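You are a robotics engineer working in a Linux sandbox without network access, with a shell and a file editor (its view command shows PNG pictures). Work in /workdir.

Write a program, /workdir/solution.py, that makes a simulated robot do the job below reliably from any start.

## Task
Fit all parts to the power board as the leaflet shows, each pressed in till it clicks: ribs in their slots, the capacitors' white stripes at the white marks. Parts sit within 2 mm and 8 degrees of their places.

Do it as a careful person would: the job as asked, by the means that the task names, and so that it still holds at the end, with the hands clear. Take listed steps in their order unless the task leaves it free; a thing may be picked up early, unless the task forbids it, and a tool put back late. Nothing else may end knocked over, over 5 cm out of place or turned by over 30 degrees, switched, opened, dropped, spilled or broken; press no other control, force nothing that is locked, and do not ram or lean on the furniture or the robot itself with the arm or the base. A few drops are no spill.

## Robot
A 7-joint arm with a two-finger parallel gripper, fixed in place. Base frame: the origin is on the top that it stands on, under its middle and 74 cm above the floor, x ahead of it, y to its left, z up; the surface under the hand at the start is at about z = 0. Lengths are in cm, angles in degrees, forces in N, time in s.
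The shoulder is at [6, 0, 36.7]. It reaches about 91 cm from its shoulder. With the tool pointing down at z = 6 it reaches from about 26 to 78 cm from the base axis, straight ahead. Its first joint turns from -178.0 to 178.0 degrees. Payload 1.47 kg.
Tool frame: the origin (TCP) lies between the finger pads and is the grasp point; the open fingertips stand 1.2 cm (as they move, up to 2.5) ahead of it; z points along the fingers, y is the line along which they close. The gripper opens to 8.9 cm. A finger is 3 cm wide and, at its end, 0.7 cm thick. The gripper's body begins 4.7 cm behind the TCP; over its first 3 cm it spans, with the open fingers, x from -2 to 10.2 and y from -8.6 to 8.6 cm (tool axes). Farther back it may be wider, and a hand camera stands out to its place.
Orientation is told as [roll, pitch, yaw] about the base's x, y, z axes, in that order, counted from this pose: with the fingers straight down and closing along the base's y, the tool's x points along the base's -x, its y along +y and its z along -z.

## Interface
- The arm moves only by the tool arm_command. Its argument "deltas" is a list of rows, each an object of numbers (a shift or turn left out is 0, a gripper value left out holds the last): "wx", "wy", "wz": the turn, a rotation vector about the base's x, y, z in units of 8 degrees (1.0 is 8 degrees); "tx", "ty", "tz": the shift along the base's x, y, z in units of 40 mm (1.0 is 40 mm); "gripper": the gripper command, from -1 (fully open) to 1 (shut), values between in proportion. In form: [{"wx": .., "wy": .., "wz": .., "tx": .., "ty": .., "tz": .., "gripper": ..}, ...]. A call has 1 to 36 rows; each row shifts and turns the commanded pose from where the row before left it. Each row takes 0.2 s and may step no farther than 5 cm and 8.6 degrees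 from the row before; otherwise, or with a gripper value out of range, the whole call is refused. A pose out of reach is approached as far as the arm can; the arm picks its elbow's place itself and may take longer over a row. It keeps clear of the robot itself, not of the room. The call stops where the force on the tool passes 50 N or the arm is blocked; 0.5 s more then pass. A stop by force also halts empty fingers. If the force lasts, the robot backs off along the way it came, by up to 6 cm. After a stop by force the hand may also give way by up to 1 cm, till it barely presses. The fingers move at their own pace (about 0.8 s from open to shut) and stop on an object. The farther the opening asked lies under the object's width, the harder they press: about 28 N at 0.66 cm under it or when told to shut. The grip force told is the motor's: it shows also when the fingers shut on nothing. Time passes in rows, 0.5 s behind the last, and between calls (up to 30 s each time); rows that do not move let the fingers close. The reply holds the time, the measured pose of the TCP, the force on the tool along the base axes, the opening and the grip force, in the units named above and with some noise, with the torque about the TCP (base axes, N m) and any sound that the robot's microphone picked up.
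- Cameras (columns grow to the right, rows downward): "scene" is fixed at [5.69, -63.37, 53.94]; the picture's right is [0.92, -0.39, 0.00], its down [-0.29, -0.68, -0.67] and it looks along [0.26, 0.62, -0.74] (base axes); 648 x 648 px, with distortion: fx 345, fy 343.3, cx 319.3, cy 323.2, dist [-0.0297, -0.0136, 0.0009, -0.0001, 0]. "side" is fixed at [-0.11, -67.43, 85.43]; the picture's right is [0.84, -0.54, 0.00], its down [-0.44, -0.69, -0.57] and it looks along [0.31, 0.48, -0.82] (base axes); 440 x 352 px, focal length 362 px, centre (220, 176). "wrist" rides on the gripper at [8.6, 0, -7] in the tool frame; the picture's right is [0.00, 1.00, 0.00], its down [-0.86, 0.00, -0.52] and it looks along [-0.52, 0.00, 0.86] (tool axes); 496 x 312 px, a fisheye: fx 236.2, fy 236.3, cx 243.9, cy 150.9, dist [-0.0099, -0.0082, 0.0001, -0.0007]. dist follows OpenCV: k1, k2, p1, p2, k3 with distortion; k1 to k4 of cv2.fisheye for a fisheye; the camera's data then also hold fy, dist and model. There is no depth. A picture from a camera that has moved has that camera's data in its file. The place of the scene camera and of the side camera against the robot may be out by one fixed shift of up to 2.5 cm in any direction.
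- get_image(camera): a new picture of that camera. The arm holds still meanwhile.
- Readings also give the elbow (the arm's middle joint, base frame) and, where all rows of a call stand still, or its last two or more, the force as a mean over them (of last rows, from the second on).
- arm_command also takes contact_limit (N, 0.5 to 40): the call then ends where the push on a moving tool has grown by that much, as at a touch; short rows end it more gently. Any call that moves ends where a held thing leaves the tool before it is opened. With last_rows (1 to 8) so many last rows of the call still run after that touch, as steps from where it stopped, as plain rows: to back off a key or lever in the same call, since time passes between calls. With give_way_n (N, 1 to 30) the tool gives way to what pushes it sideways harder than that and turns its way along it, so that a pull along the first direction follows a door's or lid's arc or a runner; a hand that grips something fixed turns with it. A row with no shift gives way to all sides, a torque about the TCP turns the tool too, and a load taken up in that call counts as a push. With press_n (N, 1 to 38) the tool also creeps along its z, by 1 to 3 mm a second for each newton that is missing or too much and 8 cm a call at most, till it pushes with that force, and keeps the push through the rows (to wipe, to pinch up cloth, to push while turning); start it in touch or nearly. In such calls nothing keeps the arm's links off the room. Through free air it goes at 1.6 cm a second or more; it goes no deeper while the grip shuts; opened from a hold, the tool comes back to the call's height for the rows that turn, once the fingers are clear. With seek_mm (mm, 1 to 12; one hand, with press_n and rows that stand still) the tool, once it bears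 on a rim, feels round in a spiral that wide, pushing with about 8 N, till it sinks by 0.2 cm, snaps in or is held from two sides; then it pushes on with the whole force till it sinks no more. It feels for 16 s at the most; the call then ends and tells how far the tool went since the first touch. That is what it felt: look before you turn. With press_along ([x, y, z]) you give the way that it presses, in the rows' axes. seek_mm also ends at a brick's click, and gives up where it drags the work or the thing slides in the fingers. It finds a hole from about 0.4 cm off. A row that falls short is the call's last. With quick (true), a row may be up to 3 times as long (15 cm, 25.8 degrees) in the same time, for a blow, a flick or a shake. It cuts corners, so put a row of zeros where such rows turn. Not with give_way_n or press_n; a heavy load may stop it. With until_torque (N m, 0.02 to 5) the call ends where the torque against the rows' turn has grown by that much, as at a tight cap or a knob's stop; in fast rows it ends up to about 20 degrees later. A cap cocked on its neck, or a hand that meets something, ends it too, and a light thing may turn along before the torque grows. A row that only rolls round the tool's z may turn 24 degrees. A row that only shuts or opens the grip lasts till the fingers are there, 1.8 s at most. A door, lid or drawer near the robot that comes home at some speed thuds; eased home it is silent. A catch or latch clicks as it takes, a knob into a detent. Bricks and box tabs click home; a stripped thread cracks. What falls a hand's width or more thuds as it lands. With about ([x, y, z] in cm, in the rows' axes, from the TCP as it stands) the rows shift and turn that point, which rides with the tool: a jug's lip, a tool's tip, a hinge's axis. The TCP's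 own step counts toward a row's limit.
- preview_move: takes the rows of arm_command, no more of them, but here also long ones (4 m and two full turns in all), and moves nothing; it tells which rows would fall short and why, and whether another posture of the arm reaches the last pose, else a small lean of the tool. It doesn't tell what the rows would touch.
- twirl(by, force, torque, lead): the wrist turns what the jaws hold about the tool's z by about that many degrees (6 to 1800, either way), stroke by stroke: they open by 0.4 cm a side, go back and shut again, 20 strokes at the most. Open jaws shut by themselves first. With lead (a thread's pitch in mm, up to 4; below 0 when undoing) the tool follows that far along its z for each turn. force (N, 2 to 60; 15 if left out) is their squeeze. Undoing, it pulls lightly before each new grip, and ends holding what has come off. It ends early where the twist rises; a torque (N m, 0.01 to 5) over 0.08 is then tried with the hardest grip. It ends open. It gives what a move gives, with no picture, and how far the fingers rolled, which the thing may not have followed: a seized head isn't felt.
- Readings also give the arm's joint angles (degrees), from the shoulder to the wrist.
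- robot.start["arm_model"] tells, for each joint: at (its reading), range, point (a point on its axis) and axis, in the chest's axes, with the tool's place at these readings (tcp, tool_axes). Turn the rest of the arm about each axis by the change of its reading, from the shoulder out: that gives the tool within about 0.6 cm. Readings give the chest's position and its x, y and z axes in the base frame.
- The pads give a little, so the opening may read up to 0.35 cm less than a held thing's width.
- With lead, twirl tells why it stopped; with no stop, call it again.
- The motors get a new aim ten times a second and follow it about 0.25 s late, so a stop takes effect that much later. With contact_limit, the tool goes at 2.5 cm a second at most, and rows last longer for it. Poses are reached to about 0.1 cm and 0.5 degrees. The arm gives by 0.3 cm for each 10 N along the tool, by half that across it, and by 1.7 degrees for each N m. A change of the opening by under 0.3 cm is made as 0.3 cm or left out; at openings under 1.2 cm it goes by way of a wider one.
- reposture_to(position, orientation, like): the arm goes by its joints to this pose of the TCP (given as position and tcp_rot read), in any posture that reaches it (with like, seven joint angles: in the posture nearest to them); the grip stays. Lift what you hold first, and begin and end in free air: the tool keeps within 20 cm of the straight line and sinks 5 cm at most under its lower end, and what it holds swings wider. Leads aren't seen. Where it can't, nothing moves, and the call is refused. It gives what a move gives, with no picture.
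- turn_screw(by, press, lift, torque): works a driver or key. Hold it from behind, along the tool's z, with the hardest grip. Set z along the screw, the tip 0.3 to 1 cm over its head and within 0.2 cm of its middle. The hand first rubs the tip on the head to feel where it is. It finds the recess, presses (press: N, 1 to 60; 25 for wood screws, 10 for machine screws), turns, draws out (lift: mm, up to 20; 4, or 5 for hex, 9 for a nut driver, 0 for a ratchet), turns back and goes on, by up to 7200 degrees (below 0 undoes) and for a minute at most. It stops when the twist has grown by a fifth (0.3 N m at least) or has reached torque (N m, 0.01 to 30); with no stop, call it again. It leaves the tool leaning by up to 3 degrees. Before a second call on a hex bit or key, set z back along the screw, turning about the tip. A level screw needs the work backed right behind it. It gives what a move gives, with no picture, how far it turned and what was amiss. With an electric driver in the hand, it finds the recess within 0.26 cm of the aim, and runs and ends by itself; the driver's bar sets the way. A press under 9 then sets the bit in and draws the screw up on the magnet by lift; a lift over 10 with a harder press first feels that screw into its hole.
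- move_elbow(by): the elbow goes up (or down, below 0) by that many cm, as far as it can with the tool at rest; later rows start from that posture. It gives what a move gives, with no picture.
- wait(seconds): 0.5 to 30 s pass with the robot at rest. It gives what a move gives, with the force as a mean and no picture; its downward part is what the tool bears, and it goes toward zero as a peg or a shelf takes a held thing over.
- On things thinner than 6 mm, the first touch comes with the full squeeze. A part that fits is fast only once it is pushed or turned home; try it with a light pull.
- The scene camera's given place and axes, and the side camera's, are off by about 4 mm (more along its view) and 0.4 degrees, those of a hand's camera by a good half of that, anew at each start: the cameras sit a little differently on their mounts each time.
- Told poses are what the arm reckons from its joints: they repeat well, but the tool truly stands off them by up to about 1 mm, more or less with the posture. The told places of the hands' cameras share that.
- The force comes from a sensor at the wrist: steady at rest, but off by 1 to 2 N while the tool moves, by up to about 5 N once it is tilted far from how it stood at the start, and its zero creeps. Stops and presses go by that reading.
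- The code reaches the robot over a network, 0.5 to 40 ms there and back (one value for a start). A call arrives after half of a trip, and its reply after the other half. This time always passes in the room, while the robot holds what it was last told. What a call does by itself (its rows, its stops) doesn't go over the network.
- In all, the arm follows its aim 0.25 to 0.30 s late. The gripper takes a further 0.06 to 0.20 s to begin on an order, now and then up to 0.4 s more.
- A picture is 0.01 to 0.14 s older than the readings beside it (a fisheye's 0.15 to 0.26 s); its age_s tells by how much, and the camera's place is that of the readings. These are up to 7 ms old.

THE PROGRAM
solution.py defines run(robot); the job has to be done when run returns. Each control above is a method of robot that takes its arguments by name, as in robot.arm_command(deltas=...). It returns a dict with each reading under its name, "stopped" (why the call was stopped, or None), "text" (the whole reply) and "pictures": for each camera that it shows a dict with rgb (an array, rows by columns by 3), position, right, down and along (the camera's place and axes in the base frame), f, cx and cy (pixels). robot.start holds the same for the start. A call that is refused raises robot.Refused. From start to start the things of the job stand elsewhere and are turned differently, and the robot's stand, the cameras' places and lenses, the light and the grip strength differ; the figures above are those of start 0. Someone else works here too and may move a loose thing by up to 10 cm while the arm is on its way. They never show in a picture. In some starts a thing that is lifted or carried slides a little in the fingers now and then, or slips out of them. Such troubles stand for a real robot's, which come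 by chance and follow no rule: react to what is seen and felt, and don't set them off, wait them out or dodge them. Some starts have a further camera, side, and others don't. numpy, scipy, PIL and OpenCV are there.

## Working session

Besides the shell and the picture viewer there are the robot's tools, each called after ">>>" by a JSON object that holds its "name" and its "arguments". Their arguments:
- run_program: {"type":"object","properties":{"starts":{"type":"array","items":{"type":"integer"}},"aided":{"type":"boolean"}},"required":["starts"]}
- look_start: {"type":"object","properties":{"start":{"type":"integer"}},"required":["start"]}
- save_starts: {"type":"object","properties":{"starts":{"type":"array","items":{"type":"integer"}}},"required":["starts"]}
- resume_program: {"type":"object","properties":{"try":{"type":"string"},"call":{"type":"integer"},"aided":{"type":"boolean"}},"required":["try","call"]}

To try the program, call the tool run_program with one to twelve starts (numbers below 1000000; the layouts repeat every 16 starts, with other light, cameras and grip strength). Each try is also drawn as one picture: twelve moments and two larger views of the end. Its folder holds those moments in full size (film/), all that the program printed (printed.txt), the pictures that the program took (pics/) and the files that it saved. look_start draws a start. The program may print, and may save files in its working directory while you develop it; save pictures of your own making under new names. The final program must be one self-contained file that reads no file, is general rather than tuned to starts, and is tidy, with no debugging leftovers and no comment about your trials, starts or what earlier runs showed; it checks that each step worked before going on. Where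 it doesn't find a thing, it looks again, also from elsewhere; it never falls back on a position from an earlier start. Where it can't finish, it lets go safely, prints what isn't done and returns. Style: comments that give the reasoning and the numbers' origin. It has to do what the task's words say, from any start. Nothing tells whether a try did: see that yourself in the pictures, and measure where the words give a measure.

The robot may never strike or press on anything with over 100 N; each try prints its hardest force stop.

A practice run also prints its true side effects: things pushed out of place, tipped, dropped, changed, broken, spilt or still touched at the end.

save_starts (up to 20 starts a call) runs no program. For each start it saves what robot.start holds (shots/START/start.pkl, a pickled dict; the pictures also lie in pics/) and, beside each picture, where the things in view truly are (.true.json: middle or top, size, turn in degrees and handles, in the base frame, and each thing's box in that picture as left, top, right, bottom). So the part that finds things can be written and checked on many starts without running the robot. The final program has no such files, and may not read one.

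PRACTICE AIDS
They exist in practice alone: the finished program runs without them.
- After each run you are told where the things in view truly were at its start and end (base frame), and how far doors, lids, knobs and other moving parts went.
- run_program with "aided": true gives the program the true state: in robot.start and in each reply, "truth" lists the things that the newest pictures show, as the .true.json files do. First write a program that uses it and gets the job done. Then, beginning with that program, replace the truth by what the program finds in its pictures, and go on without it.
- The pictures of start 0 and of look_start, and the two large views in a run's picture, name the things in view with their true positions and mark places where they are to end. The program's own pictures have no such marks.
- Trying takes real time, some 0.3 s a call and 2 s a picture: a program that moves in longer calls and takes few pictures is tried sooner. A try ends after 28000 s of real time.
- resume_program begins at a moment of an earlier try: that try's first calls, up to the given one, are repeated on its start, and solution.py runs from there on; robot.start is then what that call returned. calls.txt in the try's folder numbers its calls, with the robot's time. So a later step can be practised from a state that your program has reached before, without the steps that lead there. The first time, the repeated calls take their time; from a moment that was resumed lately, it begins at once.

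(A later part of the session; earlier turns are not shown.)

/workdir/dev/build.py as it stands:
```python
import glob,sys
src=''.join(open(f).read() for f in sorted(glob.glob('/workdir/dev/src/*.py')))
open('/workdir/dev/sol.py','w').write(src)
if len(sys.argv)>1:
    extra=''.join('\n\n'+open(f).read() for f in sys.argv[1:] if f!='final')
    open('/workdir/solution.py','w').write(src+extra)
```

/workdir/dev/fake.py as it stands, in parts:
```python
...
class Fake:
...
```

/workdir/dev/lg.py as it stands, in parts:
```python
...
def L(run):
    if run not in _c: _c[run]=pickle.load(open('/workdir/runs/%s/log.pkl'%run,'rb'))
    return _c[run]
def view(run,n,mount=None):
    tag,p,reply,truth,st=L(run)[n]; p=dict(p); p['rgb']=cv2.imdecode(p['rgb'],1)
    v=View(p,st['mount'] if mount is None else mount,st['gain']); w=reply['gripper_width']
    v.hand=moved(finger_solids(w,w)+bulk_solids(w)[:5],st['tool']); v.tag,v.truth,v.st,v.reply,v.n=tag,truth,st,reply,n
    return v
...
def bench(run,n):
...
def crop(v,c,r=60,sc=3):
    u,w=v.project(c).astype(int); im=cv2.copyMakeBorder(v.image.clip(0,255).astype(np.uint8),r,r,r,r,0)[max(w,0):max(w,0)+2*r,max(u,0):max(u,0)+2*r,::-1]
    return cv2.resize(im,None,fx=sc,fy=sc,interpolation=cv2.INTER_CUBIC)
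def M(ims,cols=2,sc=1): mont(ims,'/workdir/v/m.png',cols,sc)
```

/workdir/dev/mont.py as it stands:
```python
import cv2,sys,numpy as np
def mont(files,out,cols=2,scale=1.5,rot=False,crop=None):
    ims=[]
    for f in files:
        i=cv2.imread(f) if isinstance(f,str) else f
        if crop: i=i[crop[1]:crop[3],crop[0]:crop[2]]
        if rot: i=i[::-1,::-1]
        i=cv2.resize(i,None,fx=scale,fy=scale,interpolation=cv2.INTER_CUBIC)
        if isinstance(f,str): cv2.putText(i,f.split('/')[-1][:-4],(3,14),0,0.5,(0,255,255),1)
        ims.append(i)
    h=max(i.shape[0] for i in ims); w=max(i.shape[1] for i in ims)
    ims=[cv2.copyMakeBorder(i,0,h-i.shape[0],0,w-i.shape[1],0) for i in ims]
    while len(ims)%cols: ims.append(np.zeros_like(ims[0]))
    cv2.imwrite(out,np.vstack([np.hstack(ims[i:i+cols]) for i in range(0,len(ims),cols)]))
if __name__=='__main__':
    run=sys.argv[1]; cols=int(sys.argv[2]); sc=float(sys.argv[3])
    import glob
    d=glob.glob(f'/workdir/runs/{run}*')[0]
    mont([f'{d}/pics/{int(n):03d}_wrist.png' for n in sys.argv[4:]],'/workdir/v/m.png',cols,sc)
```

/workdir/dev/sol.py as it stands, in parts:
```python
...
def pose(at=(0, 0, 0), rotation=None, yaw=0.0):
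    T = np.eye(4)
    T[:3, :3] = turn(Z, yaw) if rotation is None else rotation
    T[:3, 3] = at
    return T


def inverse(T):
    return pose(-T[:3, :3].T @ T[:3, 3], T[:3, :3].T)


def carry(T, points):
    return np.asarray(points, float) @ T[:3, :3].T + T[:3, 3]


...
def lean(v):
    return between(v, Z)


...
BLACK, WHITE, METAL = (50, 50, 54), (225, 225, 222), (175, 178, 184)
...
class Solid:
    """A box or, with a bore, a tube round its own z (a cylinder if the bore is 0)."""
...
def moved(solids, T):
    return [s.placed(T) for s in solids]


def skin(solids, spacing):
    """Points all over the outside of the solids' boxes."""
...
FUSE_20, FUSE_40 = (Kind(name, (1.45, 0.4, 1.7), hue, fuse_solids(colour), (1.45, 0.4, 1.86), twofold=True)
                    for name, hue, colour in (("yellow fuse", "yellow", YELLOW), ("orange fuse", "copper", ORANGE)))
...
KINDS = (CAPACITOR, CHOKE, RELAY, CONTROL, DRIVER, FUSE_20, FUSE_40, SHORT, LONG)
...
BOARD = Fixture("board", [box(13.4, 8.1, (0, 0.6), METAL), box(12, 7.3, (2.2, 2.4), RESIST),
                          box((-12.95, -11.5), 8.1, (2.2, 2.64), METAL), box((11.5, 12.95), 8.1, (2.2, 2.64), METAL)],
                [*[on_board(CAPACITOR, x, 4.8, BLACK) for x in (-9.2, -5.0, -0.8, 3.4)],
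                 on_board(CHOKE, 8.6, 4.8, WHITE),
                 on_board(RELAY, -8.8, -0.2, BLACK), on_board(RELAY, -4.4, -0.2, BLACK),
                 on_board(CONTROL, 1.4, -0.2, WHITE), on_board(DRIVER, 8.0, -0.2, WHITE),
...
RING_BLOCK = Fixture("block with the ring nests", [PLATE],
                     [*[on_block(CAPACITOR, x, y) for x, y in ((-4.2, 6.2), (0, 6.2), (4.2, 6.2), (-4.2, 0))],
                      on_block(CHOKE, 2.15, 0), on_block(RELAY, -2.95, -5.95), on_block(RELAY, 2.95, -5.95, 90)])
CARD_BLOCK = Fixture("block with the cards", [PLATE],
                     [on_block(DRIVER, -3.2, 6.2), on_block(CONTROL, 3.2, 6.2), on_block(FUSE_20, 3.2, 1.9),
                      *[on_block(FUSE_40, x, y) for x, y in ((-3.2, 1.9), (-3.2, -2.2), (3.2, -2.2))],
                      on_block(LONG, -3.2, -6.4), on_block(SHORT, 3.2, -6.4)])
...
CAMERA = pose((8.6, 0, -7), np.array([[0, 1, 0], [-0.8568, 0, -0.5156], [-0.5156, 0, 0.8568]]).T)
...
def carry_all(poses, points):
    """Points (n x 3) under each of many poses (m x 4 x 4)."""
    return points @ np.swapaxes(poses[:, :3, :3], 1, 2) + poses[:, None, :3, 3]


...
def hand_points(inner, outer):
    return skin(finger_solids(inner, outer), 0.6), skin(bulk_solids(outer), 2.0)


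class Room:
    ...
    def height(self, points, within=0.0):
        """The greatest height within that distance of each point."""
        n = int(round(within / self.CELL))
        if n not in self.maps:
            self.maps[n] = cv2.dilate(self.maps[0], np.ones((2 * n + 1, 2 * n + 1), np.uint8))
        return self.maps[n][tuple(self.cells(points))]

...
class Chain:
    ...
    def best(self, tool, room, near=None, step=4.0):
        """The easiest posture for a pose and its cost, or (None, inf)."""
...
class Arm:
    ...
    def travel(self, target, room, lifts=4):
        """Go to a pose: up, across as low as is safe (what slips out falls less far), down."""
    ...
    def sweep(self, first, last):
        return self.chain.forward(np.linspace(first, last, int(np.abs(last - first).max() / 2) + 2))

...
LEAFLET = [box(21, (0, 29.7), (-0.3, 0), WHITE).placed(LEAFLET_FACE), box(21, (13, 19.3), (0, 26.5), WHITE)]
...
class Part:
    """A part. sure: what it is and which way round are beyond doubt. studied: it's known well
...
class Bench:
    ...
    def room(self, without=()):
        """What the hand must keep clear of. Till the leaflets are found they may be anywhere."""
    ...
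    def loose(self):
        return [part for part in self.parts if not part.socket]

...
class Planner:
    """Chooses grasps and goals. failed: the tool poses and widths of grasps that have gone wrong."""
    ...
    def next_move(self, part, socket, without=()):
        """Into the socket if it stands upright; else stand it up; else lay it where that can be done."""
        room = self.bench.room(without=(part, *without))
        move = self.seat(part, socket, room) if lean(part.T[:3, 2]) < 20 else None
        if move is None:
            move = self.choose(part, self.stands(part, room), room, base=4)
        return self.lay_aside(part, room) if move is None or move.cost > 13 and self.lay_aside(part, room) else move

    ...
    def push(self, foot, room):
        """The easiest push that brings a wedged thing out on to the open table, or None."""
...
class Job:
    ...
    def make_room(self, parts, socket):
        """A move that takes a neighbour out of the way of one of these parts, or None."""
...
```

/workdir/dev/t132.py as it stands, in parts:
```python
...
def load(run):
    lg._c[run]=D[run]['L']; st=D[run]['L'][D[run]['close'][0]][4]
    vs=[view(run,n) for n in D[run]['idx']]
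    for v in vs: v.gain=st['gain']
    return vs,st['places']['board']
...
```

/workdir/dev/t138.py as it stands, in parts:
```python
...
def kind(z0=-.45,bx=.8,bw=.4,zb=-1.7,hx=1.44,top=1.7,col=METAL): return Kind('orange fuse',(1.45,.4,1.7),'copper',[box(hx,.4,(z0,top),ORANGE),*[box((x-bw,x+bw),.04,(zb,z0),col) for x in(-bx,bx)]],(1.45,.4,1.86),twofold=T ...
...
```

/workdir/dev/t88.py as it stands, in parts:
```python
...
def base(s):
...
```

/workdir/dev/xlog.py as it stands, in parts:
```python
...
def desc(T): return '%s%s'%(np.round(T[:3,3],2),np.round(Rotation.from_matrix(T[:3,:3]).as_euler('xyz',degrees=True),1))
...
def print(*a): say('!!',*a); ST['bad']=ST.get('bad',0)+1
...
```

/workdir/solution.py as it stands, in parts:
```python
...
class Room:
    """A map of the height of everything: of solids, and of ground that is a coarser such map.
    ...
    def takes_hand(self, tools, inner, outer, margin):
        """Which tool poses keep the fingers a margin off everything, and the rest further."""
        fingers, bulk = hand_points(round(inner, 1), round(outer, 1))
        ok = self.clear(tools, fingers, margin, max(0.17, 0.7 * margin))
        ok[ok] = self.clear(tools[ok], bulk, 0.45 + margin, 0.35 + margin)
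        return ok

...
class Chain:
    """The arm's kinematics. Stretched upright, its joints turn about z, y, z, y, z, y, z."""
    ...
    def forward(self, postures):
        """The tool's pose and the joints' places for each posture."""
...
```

View /workdir/v/m.png

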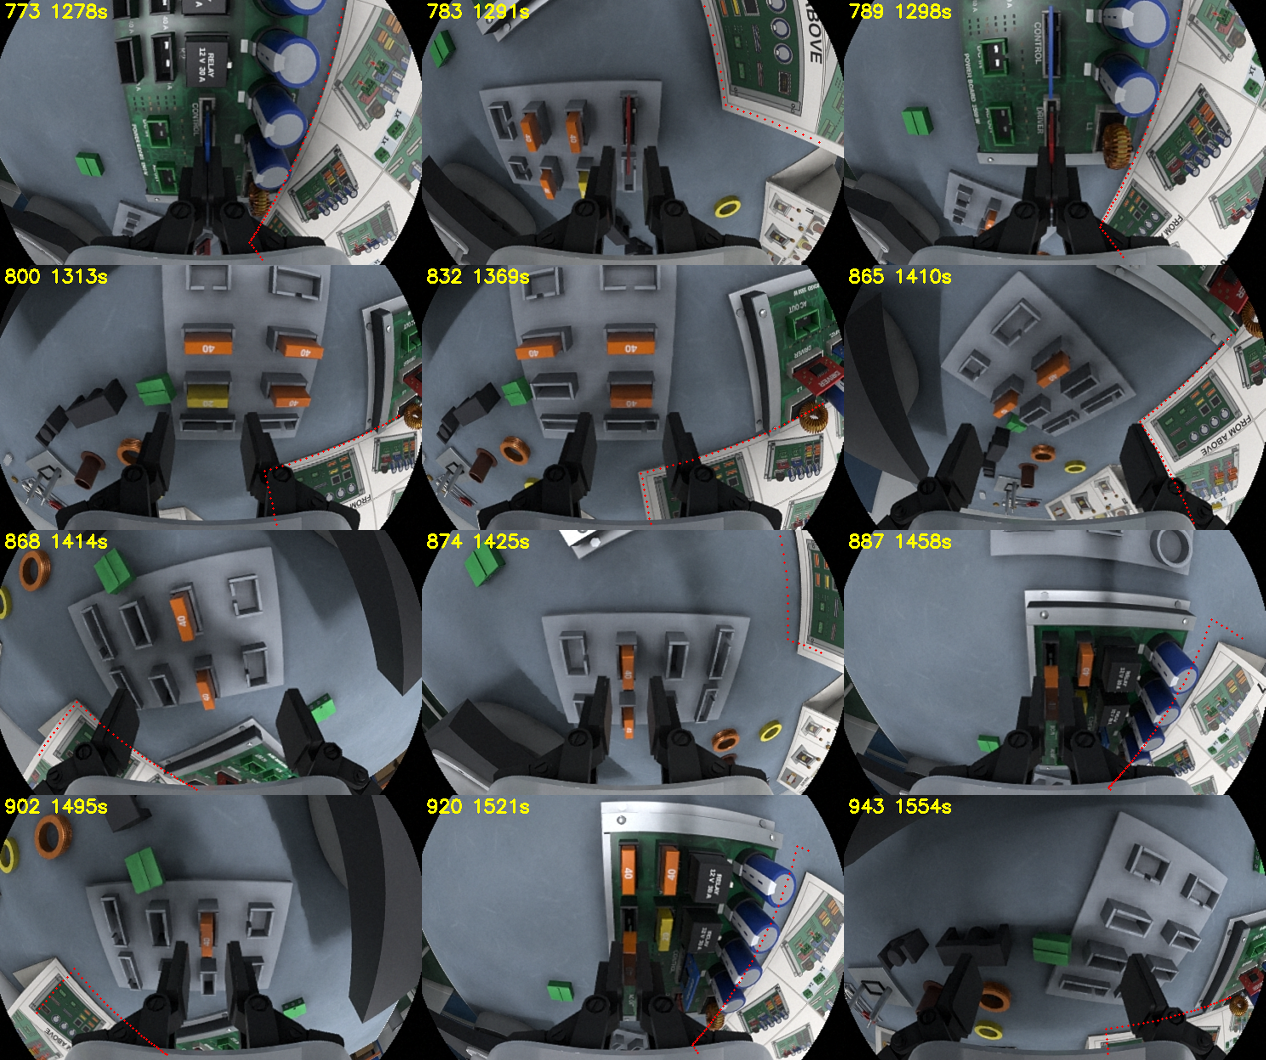

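```bash
cd /workdir/runs/029_start114; sed -n 862,878p calls.txt; cat pics/868_wrist.json | tr -d ' \n' | cut -c1-700; echo; cat pics/874_wrist.json | tr -d ' \n' | cut -c1-400; echo; grep -n "SOCKET 1[0-3]" -A4 ../030_start114/log.txt | cut -c1-150
```

```text
862 1406.3 s arm_command
863 1408.0 s arm_command
864 1409.2 s arm_command
865 1410.3 s arm_command
866 1411.4 s arm_command
867 1412.3 s arm_command
868 1413.5 s arm_command
869 1415.1 s arm_command
870 1418.3 s arm_command
871 1420.0 s reposture_to
872 1421.7 s reposture_to
873 1423.0 s reposture_to
874 1424.7 s arm_command
875 1424.8 s get_image
876 1428.1 s arm_command
877 1430.2 s reposture_to
878 1432.2 s reposture_to
{"position":[0.39,-18.79,15.89],"right":[0.6453,0.764,-0.0006],"down":[0.6615,-0.5583,0.5007],"along":[0.3822,-0.3234,-0.8657],"f":236.2,"cx":243.9,"cy":150.9,"fy":236.3,"dist":[-0.0099,-0.0082,0.0001,-0.0007],"model":"fisheye","age_s":0.203}

{"position":[15.87,-29.55,15.65],"right":[-0.4614,-0.8872,0.004],"down":[-0.7584,0.3966,0.5173],"along":[-0.4605,0.2357,-0.8559],"f":236.2,"cx":243.9,"cy":150.9,"fy":236.3,"dist":[-0.0099,-0.0082,0.0001,-0.0007],"model":"fisheye","age_s":0.218}

221:1208 SOCKET 10 orange fuse real 1263
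222-1208 TAKE orange fuse at [  7. -29.   3.] cost 4.1 w 2.9 mg 0.60 lean 0->0 board FINAL
223-1214   hover #122 moved [ 0.02 -0.01  0.  ] ERR[-0.16 -0.03 -0.04] tilt 0/2 yaw -0
224-1218   took w 2.89 grip 28
225-1232   hold #123 sh 0.21 e 0.82 tip 1 gain 0.99 d [0.01 0.02 0.  ] ERR[ 0.01  0.11 -0.06] tilt 0/2 yaw -0 
--
231:1244 SOCKET 11 orange fuse real 1301
232-1258 EXAMINE [  8. -25.   3.] #124-126 orang ERR[-0.15 -0.04 -0.04] tilt 0/2 yaw -0 []
233-1258 TAKE orange fuse at [  8. -26.   3.] cost 3.2 w 0.8 mg 0.60 lean 0->0 board FINAL
234-1277   hover #127 moved [ 0.02 -0.04 -0.  ] ERR[-0.13 -0.07 -0.04] tilt 0/2 yaw -0
235-1280   took w 0.81 grip 27
--
243:1307 SOCKET 12 orange fuse real 1358
244-1307 TAKE orange fuse at [  3. -23.   3.] cost 3.9 w 0.8 mg 0.60 lean 0->0 board FINAL
245-1314   hover #129 moved [ 0.03 -0.11  0.  ] ERR[-0.03 -0.03 -0.04] tilt 0/2 yaw -0
246-1318   took w 0.83 grip 28
247-1328   hold #130 sh 0.29 e 0.72 tip 2 gain 0.98 d [-0.08 -0.05 -0.  ] ERR[-0.09  0.01  0.05] tilt 0/2 yaw -0 
--
254:1342 SOCKET 13 short terminal block real 1396
255-1374 EXAMINE [ -4. -25.   1.] #131-134 short ERR[-0.08  0.02  0.03] tilt 107/109 yaw -1 [('bla', 0.56)]
256-1374 TAKE short terminal block at [ -4. -25.   1.] cost 12.9 w 2.2 mg 0.40 lean 18->0 table[52. -5.] lying
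257-1398   hover #135 moved [ 0.    0.01 -0.  ] ERR[-0.07  0.03  0.03] tilt 107/109 yaw -1
258-1402   took w 2.24 grip 28
```

```bash
cd /workdir/dev; cat fake.py; cat > t144.py <<'E'
from lg import *
import json
run='030_start114'
Lg=L(run); n=next(i for i,e in enumerate(Lg) if sum(p[3] is not None for p in e[4]['parts'])==11); b=bench(run,n); room=b.room()
def tool(k):
    j=json.load(open('/workdir/runs/029_start114/pics/%d_wrist.json'%k)); j=j.get('camera',j)
    C=pose(j['position'],Rotation.from_matrix(np.array([j['right'],j['down'],j['along']]).T).as_matrix()); return C@inverse(CAMERA)
for k in (862,865,868,874):
    T=tool(k); q,c=b.arm.chain.best(T,room); print(k,desc(T) if 0 else T[:3,3].round(1),(T[:3,2]).round(2),q.round(0),round(c,1))
E
python3 t144.py
```

```text
from t_util import *
class Fake:
    class Refused(Exception): pass
    def __init__(s,n=0,q=None):
        s.start=pickle.load(open('/workdir/shots/%d/start.pkl'%n,'rb')); s.c=Chain(s.start); s.q=np.array(s.start['joint angles'] if q is None else q,float)
        s.T=s.c.forward(s.q[None])[0][0]; s.w=8.88; s.t=0; s.start={**s.start,**s.reply()}; s.calls=[]
    def reply(s):
        return {'position':s.T[:3,3].tolist(),'tcp_rot':Rotation.from_matrix(s.T[:3,:3]@DOWN).as_euler('xyz',degrees=True).tolist(),'joint angles':s.q.tolist(),'gripper_width':s.w,'grip_force':0,'contact_force':[0,0,0],'text':'','stopped':None,'time_s':s.t}
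    def arm_command(s,deltas,**k):
        for r in deltas:
            st=np.array([r.get(x,0) for x in('tx','ty','tz','wx','wy','wz')])*np.repeat([4,np.radians(8)],3)
            s.T=nudged(s.T,st); s.w=8.88*(1-r['gripper'])/2; s.t+=.2
            if st.any():
                q=s.c.postures(s.T,1.)
                if len(q): s.q=q[np.sum((q-s.q)**2,1).argmin()]
                else: print('fake: unreachable row')
        s.t+=.5; s.calls.append('rows%d'%len(deltas)); return s.reply()
    def reposture_to(s,position,orientation,like):
        s.t+=.75+np.abs(s.q-like).max()/50; s.q=np.array(like); s.T=s.c.forward(s.q[None])[0][0]; s.calls.append('swing'); return s.reply()
def bench(run,q=None):
    info=pickle.load(open('/workdir/runs/%s/info.pkl'%run,'rb')); r=Fake(0,q); a=Arm(r); e=Eye(a); b=Bench(a,e)
    e.gain,e.mount=info['gain'],info['mount']
    b.places={f:info['places'][f.name] for f in(BOARD,RING_BLOCK,CARD_BLOCK) if f.name in info['places']}
    b.leaflets=[Solid(T,s.half,s.colour) for T,s in zip(info['leaflets'],LEAFLET*2)]; b.wall=[Solid(info['wall'],(110,4,45),WHITE)]
    return b,info
862 [  7.8 -28.8  15.3] [ 0.04  0.25 -0.97] [-108.   -4.   20.  152.    6.   46.    7.] 1.8
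865 [  8.7 -25.4  11.3] [-0.24 -0.09 -0.97] [-69.  14.  10. 148. 139. -27. 139.] 4.0
868 [  6.9 -24.3   8.7] [-0.01  0.01 -1.  ] [-122.   21.   47.  148.  137.  -24.    3.] 3.7
874 [  8.2 -25.6   8.7] [-0. -0. -1.] [ -48.   23.  -49.  146. -135.  -24.   71.] 3.4
```

```bash
cd /workdir/runs/029_start114; python3 - <<'E'
import json,glob,os,numpy as np
calls=[l.split() for l in open('calls.txt')]
gi=[(int(c[0]),float(c[1])) for c in calls if c[3].startswith('get_image')]
fs=sorted(glob.glob('pics/*_wrist.json'),key=lambda f:int(os.path.basename(f).split('_')[0]))[1:]
for (n,t),f in zip(gi,fs):
    if 845<int(f[5:].split('_')[0])<890: print(f,n,t)
E
sed -n 795,830p calls.txt | awk '{printf "%s %s %s | ", $1,$2,$4}'; tail -2 calls.txt
```

```text
pics/847_wrist.json 791 1299.3
pics/862_wrist.json 805 1319.2
pics/865_wrist.json 808 1323.7
pics/868_wrist.json 811 1328.2
pics/874_wrist.json 817 1345.8
pics/887_wrist.json 828 1360.4
795 1307.2 arm_command | 796 1308.3 arm_command | 797 1309.5 arm_command | 798 1310.6 arm_command | 799 1311.6 arm_command | 800 1312.9 arm_command | 801 1314.5 arm_command | 802 1316.5 arm_command | 803 1318.3 reposture_to | 804 1319.2 arm_command | 805 1319.2 get_image | 806 1322.8 reposture_to | 807 1323.7 arm_command | 808 1323.7 get_image | 809 1327.2 reposture_to | 810 1328.1 arm_command | 811 1328.2 get_image | 812 1334.0 arm_command | 813 1339.9 reposture_to | 814 1341.2 reposture_to | 815 1344.1 reposture_to | 816 1345.8 arm_command | 817 1345.8 get_image | 818 1346.8 arm_command | 819 1348.5 arm_command | 820 1349.7 arm_command | 821 1351.8 arm_command | 822 1353.2 arm_command | 823 1354.5 reposture_to | 824 1355.7 reposture_to | 825 1356.8 reposture_to | 826 1359.2 reposture_to | 827 1360.4 arm_command | 828 1360.4 get_image | 829 1363.2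 arm_command | 830 1365.4 arm_command | 1077 1742.5 s arm_command
1078 1743.4 s arm_command
```

```bash
cd /workdir/dev; cat xres.py; cat res.json; cat t_util.py | head -20
```

```text
import json
CFG=json.load(open('/workdir/dev/res.json'))
def _restore(self):
    b=self.bench; st=pickle.load(open('/workdir/runs/%s/log.pkl'%CFG['run'],'rb'))[CFG['n']][4]; KN={k.name:k for k in KINDS}
    b.eye.gain,b.eye.mount=st['gain'],st['mount']
    b.places={f:st['places'][f.name] for f in(BOARD,RING_BLOCK,CARD_BLOCK) if f.name in st['places']}
    b.leaflets=[Solid(T,s.half,s.colour) for T,s in zip(st['leaflets'],LEAFLET*2)]; b.wall=[Solid(st['wall'],(110,4,45),WHITE)]
    for name,T,sure,so in st['parts']:
        p=Part(KN[name],T,sure); p.socket=None if so is None else BOARD.sockets[so]; b.parts.append(p)
    for h,pl,s,real in st['blobs']:
        x=Blob(h,pl,s); x.real=real; b.blobs.append(x)
    b.bare,b.table,b.clutter=pickle.load(open('/workdir/runs/%s/table.pkl'%CFG['run'],'rb'))
    for socket in BOARD.sockets[CFG['from']:CFG['to']]:
        part=self.fill(socket)
        if part.kind is CAPACITOR: self.align_stripe(part)
    if CFG['to']==15: self.inspect()
Job.run=_restore
_run2=run
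def run(robot):
    robot.start.setdefault('arm_model',pickle.load(open('/workdir/shots/0/start.pkl','rb'))['arm_model']); _run2(robot)
{"run":"023_start38","n":65,"from":3,"to":4}
import sys; sys.path.insert(0,'/workdir/dev')
from sol import *
import sol, pickle, time
from mont import mont
np.set_printoptions(suppress=True,precision=3,linewidth=200)
def he(x): return pose(x[:3],Rotation.from_rotvec(np.array(x[3:6])*.01).as_matrix())
def show(m,T,sc=3):
    m.compare(T); d,f=m.render(m.model,T); p=m.paint(f)
    e=np.clip(128+2*(m.image-p)*m.visible[...,None],0,255)
    o=np.hstack([m.image,p*(0.6+.4*m.visible[...,None]),e]).clip(0,255).astype(np.uint8)[...,::-1]
    return cv2.resize(o,None,fx=sc*m.step,fy=sc*m.step,interpolation=cv2.INTER_CUBIC)
def desc(T): return '%s rot %s'%(np.round(T[:3,3],2),np.round(Rotation.from_matrix(T[:3,:3]).as_euler('xyz',degrees=True),1))
def resid(m,model,T):
    m.model=model
    d,f=m.render(model,T); p=m.paint(f)
    return ((m.image-p)*m.visible[...,None])
def fitp(make,p,ms,Ts,its=5,h=.04,verbose=True,hp=False):
    """make(**p)->Model ; ms matches ; Ts pose per match (fixed)"""
    keys=list(p); p=dict(p)
    for it in range(its):
```

```bash
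cd /workdir/dev; cat > xprobe.py <<'E'
import pickle, json
np.set_printoptions(suppress=True,precision=1,linewidth=250)
def run(robot):
    robot.start.setdefault('arm_model',pickle.load(open('/workdir/shots/0/start.pkl','rb'))['arm_model'])
    job=Job(robot); b=job.bench; arm=job.arm; KN={k.name:k for k in KINDS}
    st=pickle.load(open('/workdir/runs/030_start114/log.pkl','rb'))[126][4]
    b.places={f:st['places'][f.name] for f in(BOARD,RING_BLOCK,CARD_BLOCK)}
    b.leaflets=[Solid(T,s.half,s.colour) for T,s in zip(st['leaflets'],LEAFLET*2)]; b.wall=[Solid(st['wall'],(110,4,45),WHITE)]
    for name,T,sure,so in st['parts']: b.parts.append(Part(KN[name],T,sure))
    b.bare,b.table,b.clutter=pickle.load(open('/workdir/runs/030_start114/table.pkl','rb'))
    j=json.load(open('/workdir/runs/029_start114/pics/874_wrist.json'))
    T=pose(j['position'],Rotation.from_matrix(np.array([j['right'],j['down'],j['along']]).T).as_matrix())@inverse(CAMERA)
    note=arm.note
    def noted(r):
        note(r); t=robot.get_image(camera='scene').get('truth',[])
        print(r['time_s'],arm.joints,arm.tool[:3,3],r['stopped'],[x['centre'] for x in t if 'board leaflet' in x['name']],r['text'].splitlines()[0][:150])
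    arm.note=noted
    sw=arm.swing
    def swing(p,room,depth=0):
        tools,_=arm.sweep(arm.joints,p); print('swing',depth,p,'min y',carry_all(tools,hand_points(2.,2.)[1])[...,1].min()); return sw(p,room,depth)
    arm.swing=swing
    print(arm.joints,arm.tool[:3,3]); arm.opening=2.3
    arm.travel(T,b.room())
E
python3 build.py xprobe.py
```

```text
(no output)
```

>>> {"name": "resume_program", "arguments": {"try": "029_start114", "call": 811, "aided": true}}

```text
start 114: the program ran to its end; ended at 1343 s after 14 calls; force stops 0; side effects: none; picture: runs/031_start114/film.png
truly, at the start (base frame, cm): capacitor middle [65.6, -43.0, 1.5], turned 20.0 degrees; capacitor middle [48.6, -51.8, 1.5], turned -178.0 degrees; capacitor middle [48.6, -47.0, 1.5], turned -125.0 degrees; capacitor middle [54.2, -17.5, 1.5], turned 87.0 degrees; ring choke middle [63.4, -51.9, 0.9], turned -81.0 degrees; relay middle [36.1, -24.6, 1.6], turned 81.0 degrees; relay middle [35.5, -15.0, 1.3], turned -170.0 degrees; control card middle [-1.1, -30.2, 3.2], turned 153.0 degrees; driver card middle [4.7, -33.1, 3.2], turned 153.0 degrees; orange fuse middle [6.7, -29.2, 2.6], turned 153.0 degrees; orange fuse middle [2.8, -22.7, 2.6], turned 153.0 degrees; yellow fuse middle [0.9, -26.3, 2.6], turned 153.0 degrees; orange fuse middle [8.5, -25.6, 2.6], turned 153.0 degrees; short terminal block middle [-3.4, -24.9, 1.3], turned -99.0 degrees; long terminal block middle [22.2, -18.5, 0.8], turned -92.0 degrees; power board leaflet middle [20.8, -53.9, 13.3], turned 172.0 degrees
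truly, at the end (base frame, cm): capacitor middle [36.0, -38.9, 4.9], turned -178.0 degrees; capacitor middle [27.5, -38.9, 4.9], turned -180.0 degrees; capacitor middle [31.8, -38.9, 5.0], turned -180.0 degrees; capacitor middle [40.2, -38.9, 4.9], turned 179.0 degrees; ring choke middle [22.4, -38.9, 4.8], turned 180.0 degrees; relay middle [39.8, -34.0, 4.4], turned -180.0 degrees; relay middle [35.4, -34.0, 4.3], turned 179.0 degrees; control card middle [29.6, -34.0, 4.9], turned 180.0 degrees; driver card middle [23.0, -34.0, 4.7], turned 180.0 degrees; orange fuse middle [40.2, -30.9, 4.1], turned 0.0 degrees; orange fuse middle [2.8, -22.7, 2.6], turned 153.0 degrees; yellow fuse middle [35.4, -30.9, 4.2], turned 1.0 degrees; orange fuse middle [8.5, -25.6, 2.6], turned 153.0 degrees; short terminal block middle [-3.5, -24.9, 1.3], turned -99.0 degrees; long terminal block middle [22.2, -18.5, 0.8], turned -92.0 degrees; kitting block middle [4.7, -25.9, 1.4], turned 153.0 degrees
[-120.3   20.4   44.1  147.8  140.   -23.1   -0.1] [  7.  -24.2   8.8]
1330.0 [-172.1   41.9  116.   129.7  141.7  -76.6    2.3] [  7.1 -27.2  32.8] None [] time_s: 1330.0
swing 0 [-93.6  23.5  18.9 135.3  16.3 -83.5  32.8] min y -56.509548485434806
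swing 1 [-132.9   32.7   67.5  132.5   79.   -80.    17.5] min y -49.0231368332754
1332.0 [-129.5   28.8   63.1  132.7   81.   -76.2   18.3] [ -4.1 -46.5  31.4] None [] time_s: 1332.0
swing 1 [-93.6  23.5  18.9 135.3  16.3 -83.5  32.8] min y -56.509548485434806
1334.2 [-113.1   28.8   41.9  134.5   14.1  -85.8   22. ] [ 11.5 -57.3  45.7] None [[20.8, -53.9, 13.3]] time_s: 1334.2
swing 0 [  -0.5   46.1 -118.3  132.  -139.6  -77.6   69. ] min y -57.32988023975787
swing 1 [-56.8  37.5 -38.2 133.3 -62.7 -81.7  45.5] min y -57.32889264855662
1336.5 [-58.1  36.7 -36.7 133.4 -63.1 -80.5  45. ] [ 27.5 -46.1  26.7] None [[20.8, -53.9, 13.3]] time_s: 1336.5
swing 1 [  -0.5   46.1 -118.3  132.  -139.6  -77.6   69. ] min y -49.313602317205266
swing 2 [ -29.3   41.4  -77.5  132.7 -101.3  -79.1   57. ] min y -49.313602317205266
1338.1 [ -30.1   38.9  -76.   132.8 -102.6  -76.7   57.6] [ 20.4 -35.6  23.6] None [[20.8, -53.9, 13.3]] time_s: 1338.1
swing 2 [  -0.5   46.1 -118.3  132.  -139.6  -77.6   69. ] min y -41.85822690321093
1339.7 [  -1.    46.7 -118.4  132.  -139.   -78.1   68.2] [  8.3 -26.7  32.7] None [] time_s: 1339.7
1343.0 [ -27.2   40.4  -72.6  151.7 -107.   -40.2   44.4] [  8.2 -25.6   8.7] None [] time_s: 1343.0
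```

```bash
cd /workdir/dev; cp ../final_029.py ../solution.py; cat > t145.py <<'E'
from lg import *
ch=Chain(Fake(0).start); P=hand_points(2.,2.); P=np.vstack(P)[::5]
cases=[([-172.1,41.9,116.,129.7,141.7,-76.6,2.3],[-132.9,32.7,67.5,132.5,79.,-80.,17.5],[-129.5,28.8,63.1,132.7,81.,-76.2,18.3]),
([-129.5,28.8,63.1,132.7,81.,-76.2,18.3],[-93.6,23.5,18.9,135.3,16.3,-83.5,32.8],[-113.1,28.8,41.9,134.5,14.1,-85.8,22.]),
([-113.1,28.8,41.9,134.5,14.1,-85.8,22.],[-56.8,37.5,-38.2,133.3,-62.7,-81.7,45.5],[-58.1,36.7,-36.7,133.4,-63.1,-80.5,45.]),
([-58.1,36.7,-36.7,133.4,-63.1,-80.5,45.],[-29.3,41.4,-77.5,132.7,-101.3,-79.1,57.],[-30.1,38.9,-76.,132.8,-102.6,-76.7,57.6])]
for a,p,g in cases:
    A,B=[carry_all(ch.forward(np.linspace(a,x,21))[0],P) for x in(p,g)]
    print(np.abs(np.subtract(a,p)).max().round(), np.linalg.norm(A-B,axis=-1).max(1)[::2].round(1))
# how close did the probe's real way come to the leaflet, and how close do planned routes come?
b=bench('030_start114',126); room=b.room(); leaf=Room(b.leaflets)
def gap(a,c):
    t=b.arm.sweep(np.array(a),np.array(c))[0]
    return next((m for m in (8,6,5,4,3,2.5,2,1.5,1.2,.9,.6,.3,0) if leaf.takes_hand(t,2.3,2.3,m).all()),-1)
for a,p,g in cases: print('gap',gap(a,p),gap(a,g))
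first=np.array([-120.3,20.4,44.1,147.8,140.,-23.1,-0.1])
E
python3 t145.py
```

```text
63.0 [0.  0.2 0.4 0.6 0.7 0.7 0.7 0.6 0.5 0.3 0.1]
65.0 [0.  0.4 0.6 0.8 1.  1.  0.9 0.8 0.6 0.4 0.1]
80.0 [0.  0.1 0.1 0.2 0.2 0.3 0.3 0.3 0.2 0.2 0.1]
41.0 [0.  0.1 0.2 0.2 0.3 0.3 0.3 0.2 0.2 0.1 0.1]
gap 5 5
gap 4 5
gap 3 3
gap 5 5
```

```bash
cd /workdir/dev; cat > t146.py <<'E'
from lg import *
run='030_start113'; b=bench(run,127)
p=[p for p in b.loose() if p.kind is FUSE_20]
st=L(run)[127][4]; T=[x[1] for x in st['parts'] if x[0]=='yellow fuse'][0]
print(desc(inverse(b.places[CARD_BLOCK])@T))
M([crop(view(run,n),T[:3,3],70,3) for n in range(121,127)],3)
E
python3 t146.py
```

```text
[3.96 4.9  1.96] rot [ 98.5 -16.9  62. ]
```

View /workdir/v/m.png

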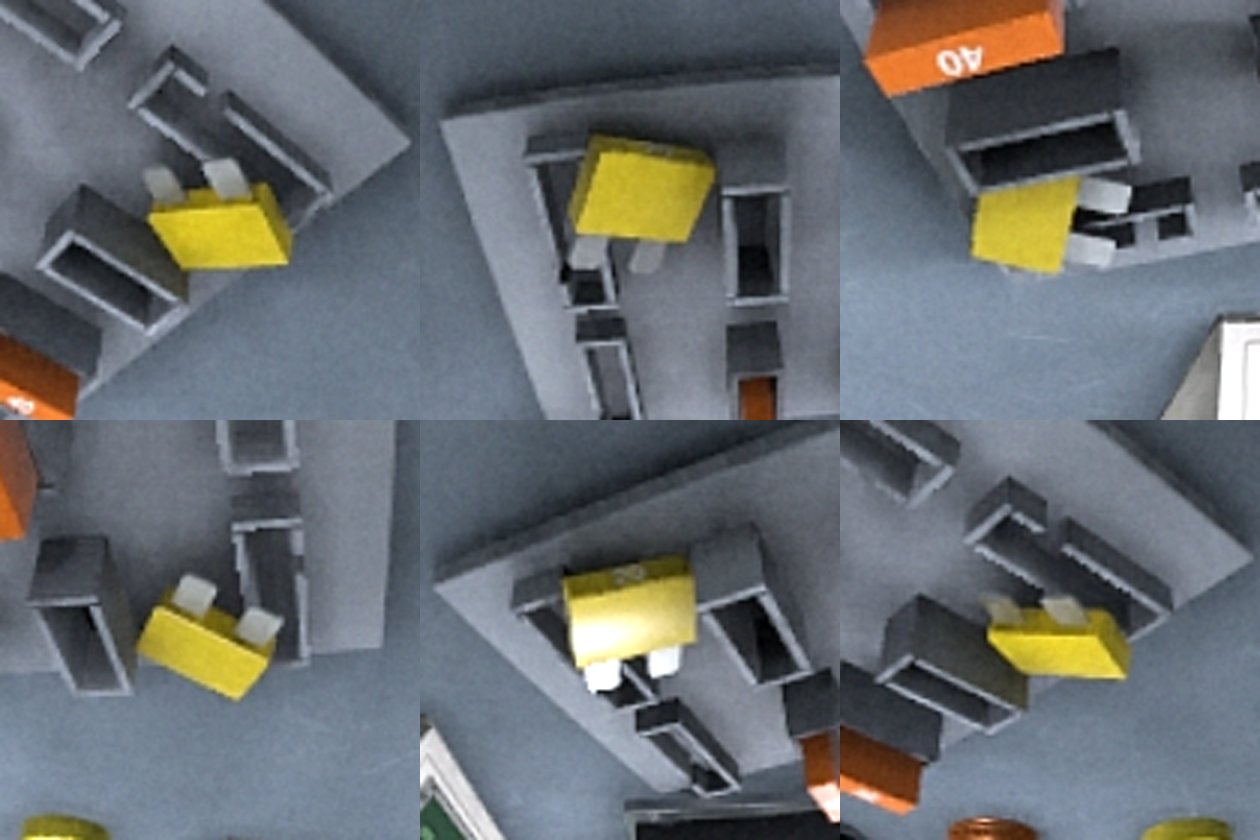

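```bash
cd /workdir/dev; cat > t147.py <<'E'
# rest poses of dropped parts on the fixtures (quasi-static descent over the height map) -> drops.pkl
from t88 import *
rng=np.random.default_rng(1)
def state(s,k):
    "bench with sockets < k filled; gives it and a part for socket k taken out of it"
    b=base(s); mine=None
    for i,so in enumerate(BOARD.sockets[:k+1]):
        ps=[p for p in b.loose() if p.kind is so.kind]
        if not ps: return None,None
        if i<k: ps[0].T=b.places[BOARD]@so.seat; ps[0].socket=so
        else: mine=ps[0]
    return b,mine
def rest(kind,room,xy):
    pts=skin(kind.solids,0.25); R=Rotation.random(random_state=rng).as_matrix(); xy=np.array(xy,float)
    def z(xy,R):
        q=pts@R.T+[*xy,0]; return (room.height(q)-q[:,2]).max()
    h=z(xy,R)
    for i in range(2500):
        f=rng.choice([1,.3]); R2=Rotation.from_rotvec(rng.normal(size=3)*.05*f).as_matrix()@R; xy2=xy+rng.normal(size=2)*.06*f
        h2=z(xy2,R2)
        if h2<h-0.25*np.linalg.norm(xy2-xy)-1e-4: xy,R,h=xy2,R2,h2
    return pose((*xy,h),R)
if __name__=='__main__':
  out=[]
  while len(out)<160:
    s=int(rng.choice([0,1,2,3,5,8,9,11,12,13])); k=int(rng.integers(15)); b,p=state(s,k)
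    if b is None: continue
    home=CARD_BLOCK if 7<=k<13 else RING_BLOCK if k<7 else BOARD
    fx=BOARD if rng.random()<.55 else home
    half=(12,7) if fx is BOARD else (6,8.5)
    room=Room(sum([moved(f.solids,T) for f,T in b.places.items()]+[moved(q.kind.solids,q.T) for q in b.parts if q is not p],[]))
    T=rest(p.kind,room,carry(b.places[fx],(*(rng.uniform(-1,1,2)*half),0))[:2])
    out.append((s,k,fx.name[-5:],T))
  pickle.dump(out,open('drops.pkl','wb'))
E
cat > t148.py <<'E'
from t147 import *
import collections
D=pickle.load(open('drops.pkl','rb')); sel=[int(a) for a in sys.argv[2:]] or range(int(sys.argv[1]),len(D),2)
for i in sel:
    s,k,fx,T=D[i]; b,p=state(s,k); p.T=T; j=Job.__new__(Job); j.bench=b; j.planner=P=Planner(b); so=BOARD.sockets[k]; t0=time.time()
    m=P.next_move(p,so); r='move' if m else 'room' if j.make_room([p],so) else None
    if not r:
        sl=P.push(T[:3,3]*([1,1,0] if os.environ.get('OLD') else 1),b.room(without=[p])); r='push' if sl else 'NONE'
    print(i,s,k,p.kind.name[:8].replace(' ','_'),fx,r,'z %.1f tilt %.0f'%(T[2,3],lean(T[:3,2])),'%.0fs'%(time.time()-t0),flush=True)
E
time python3 t147.py; export OLD=1; (timeout 480 python3 t148.py 0 > a.txt & timeout 480 python3 t148.py 1 > b.txt; wait); cat a.txt b.txt > old148.txt; awk '{print $5,$6}' old148.txt | sort | uniq -c; grep NONE old148.txt | awk '{print $4,$5}' | sort | uniq -c
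```

```text
     23 board NONE
     74 board move
      7 cards NONE
     20 cards move
      2 cards room
     33 nests move
      1 nests room
      2 long_ter board
     14 orange_f board
      4 orange_f cards
      3 relay board
      1 ring_cho board
      3 short_te board
      3 yellow_f cards
real	0m55.322s
user	0m55.135s
sys	0m0.313s
```

```bash
cd /workdir/dev; cat > t149.py <<'E'
from t147 import *
D=pickle.load(open('drops.pkl','rb')); ims=[]
for l in sorted((l.split() for l in open(sys.argv[1]) if 'NONE' in l),key=lambda l:int(l[0])):
    i=int(l[0]); s,k,fx,T=D[i]; b,p=state(s,k); F=b.places[BOARD if fx=='board' else CARD_BLOCK if fx=='cards' else RING_BLOCK]; I=inverse(F)
    sol_=sum([moved(f.solids,I@X_) for f,X_ in b.places.items()]+[moved(q.kind.solids,I@q.T) for q in b.parts if q is not p],[])
    g=np.stack(np.meshgrid(np.linspace(-14,14,250),np.linspace(9.5,-9.5,170),[0]),-1)[:,:,0]
    h=Room(sol_).height(g); me=Room(moved(p.kind.solids,I@T)).height(g)
    im=cv2.cvtColor(np.uint8(np.clip(h*34,0,255)),cv2.COLOR_GRAY2BGR); im[me>0]=np.c_[0*me[me>0],me[me>0]*35,255+0*me[me>0]].clip(0,255)
    cv2.putText(im,'%d z%.1f t%.0f'%(i,T[2,3],lean(T[:3,2])),(2,12),0,.45,(0,255,255),1); ims.append(im)
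M(ims,5)
E
python3 t149.py old148.txt
```

```text
(no output)
```

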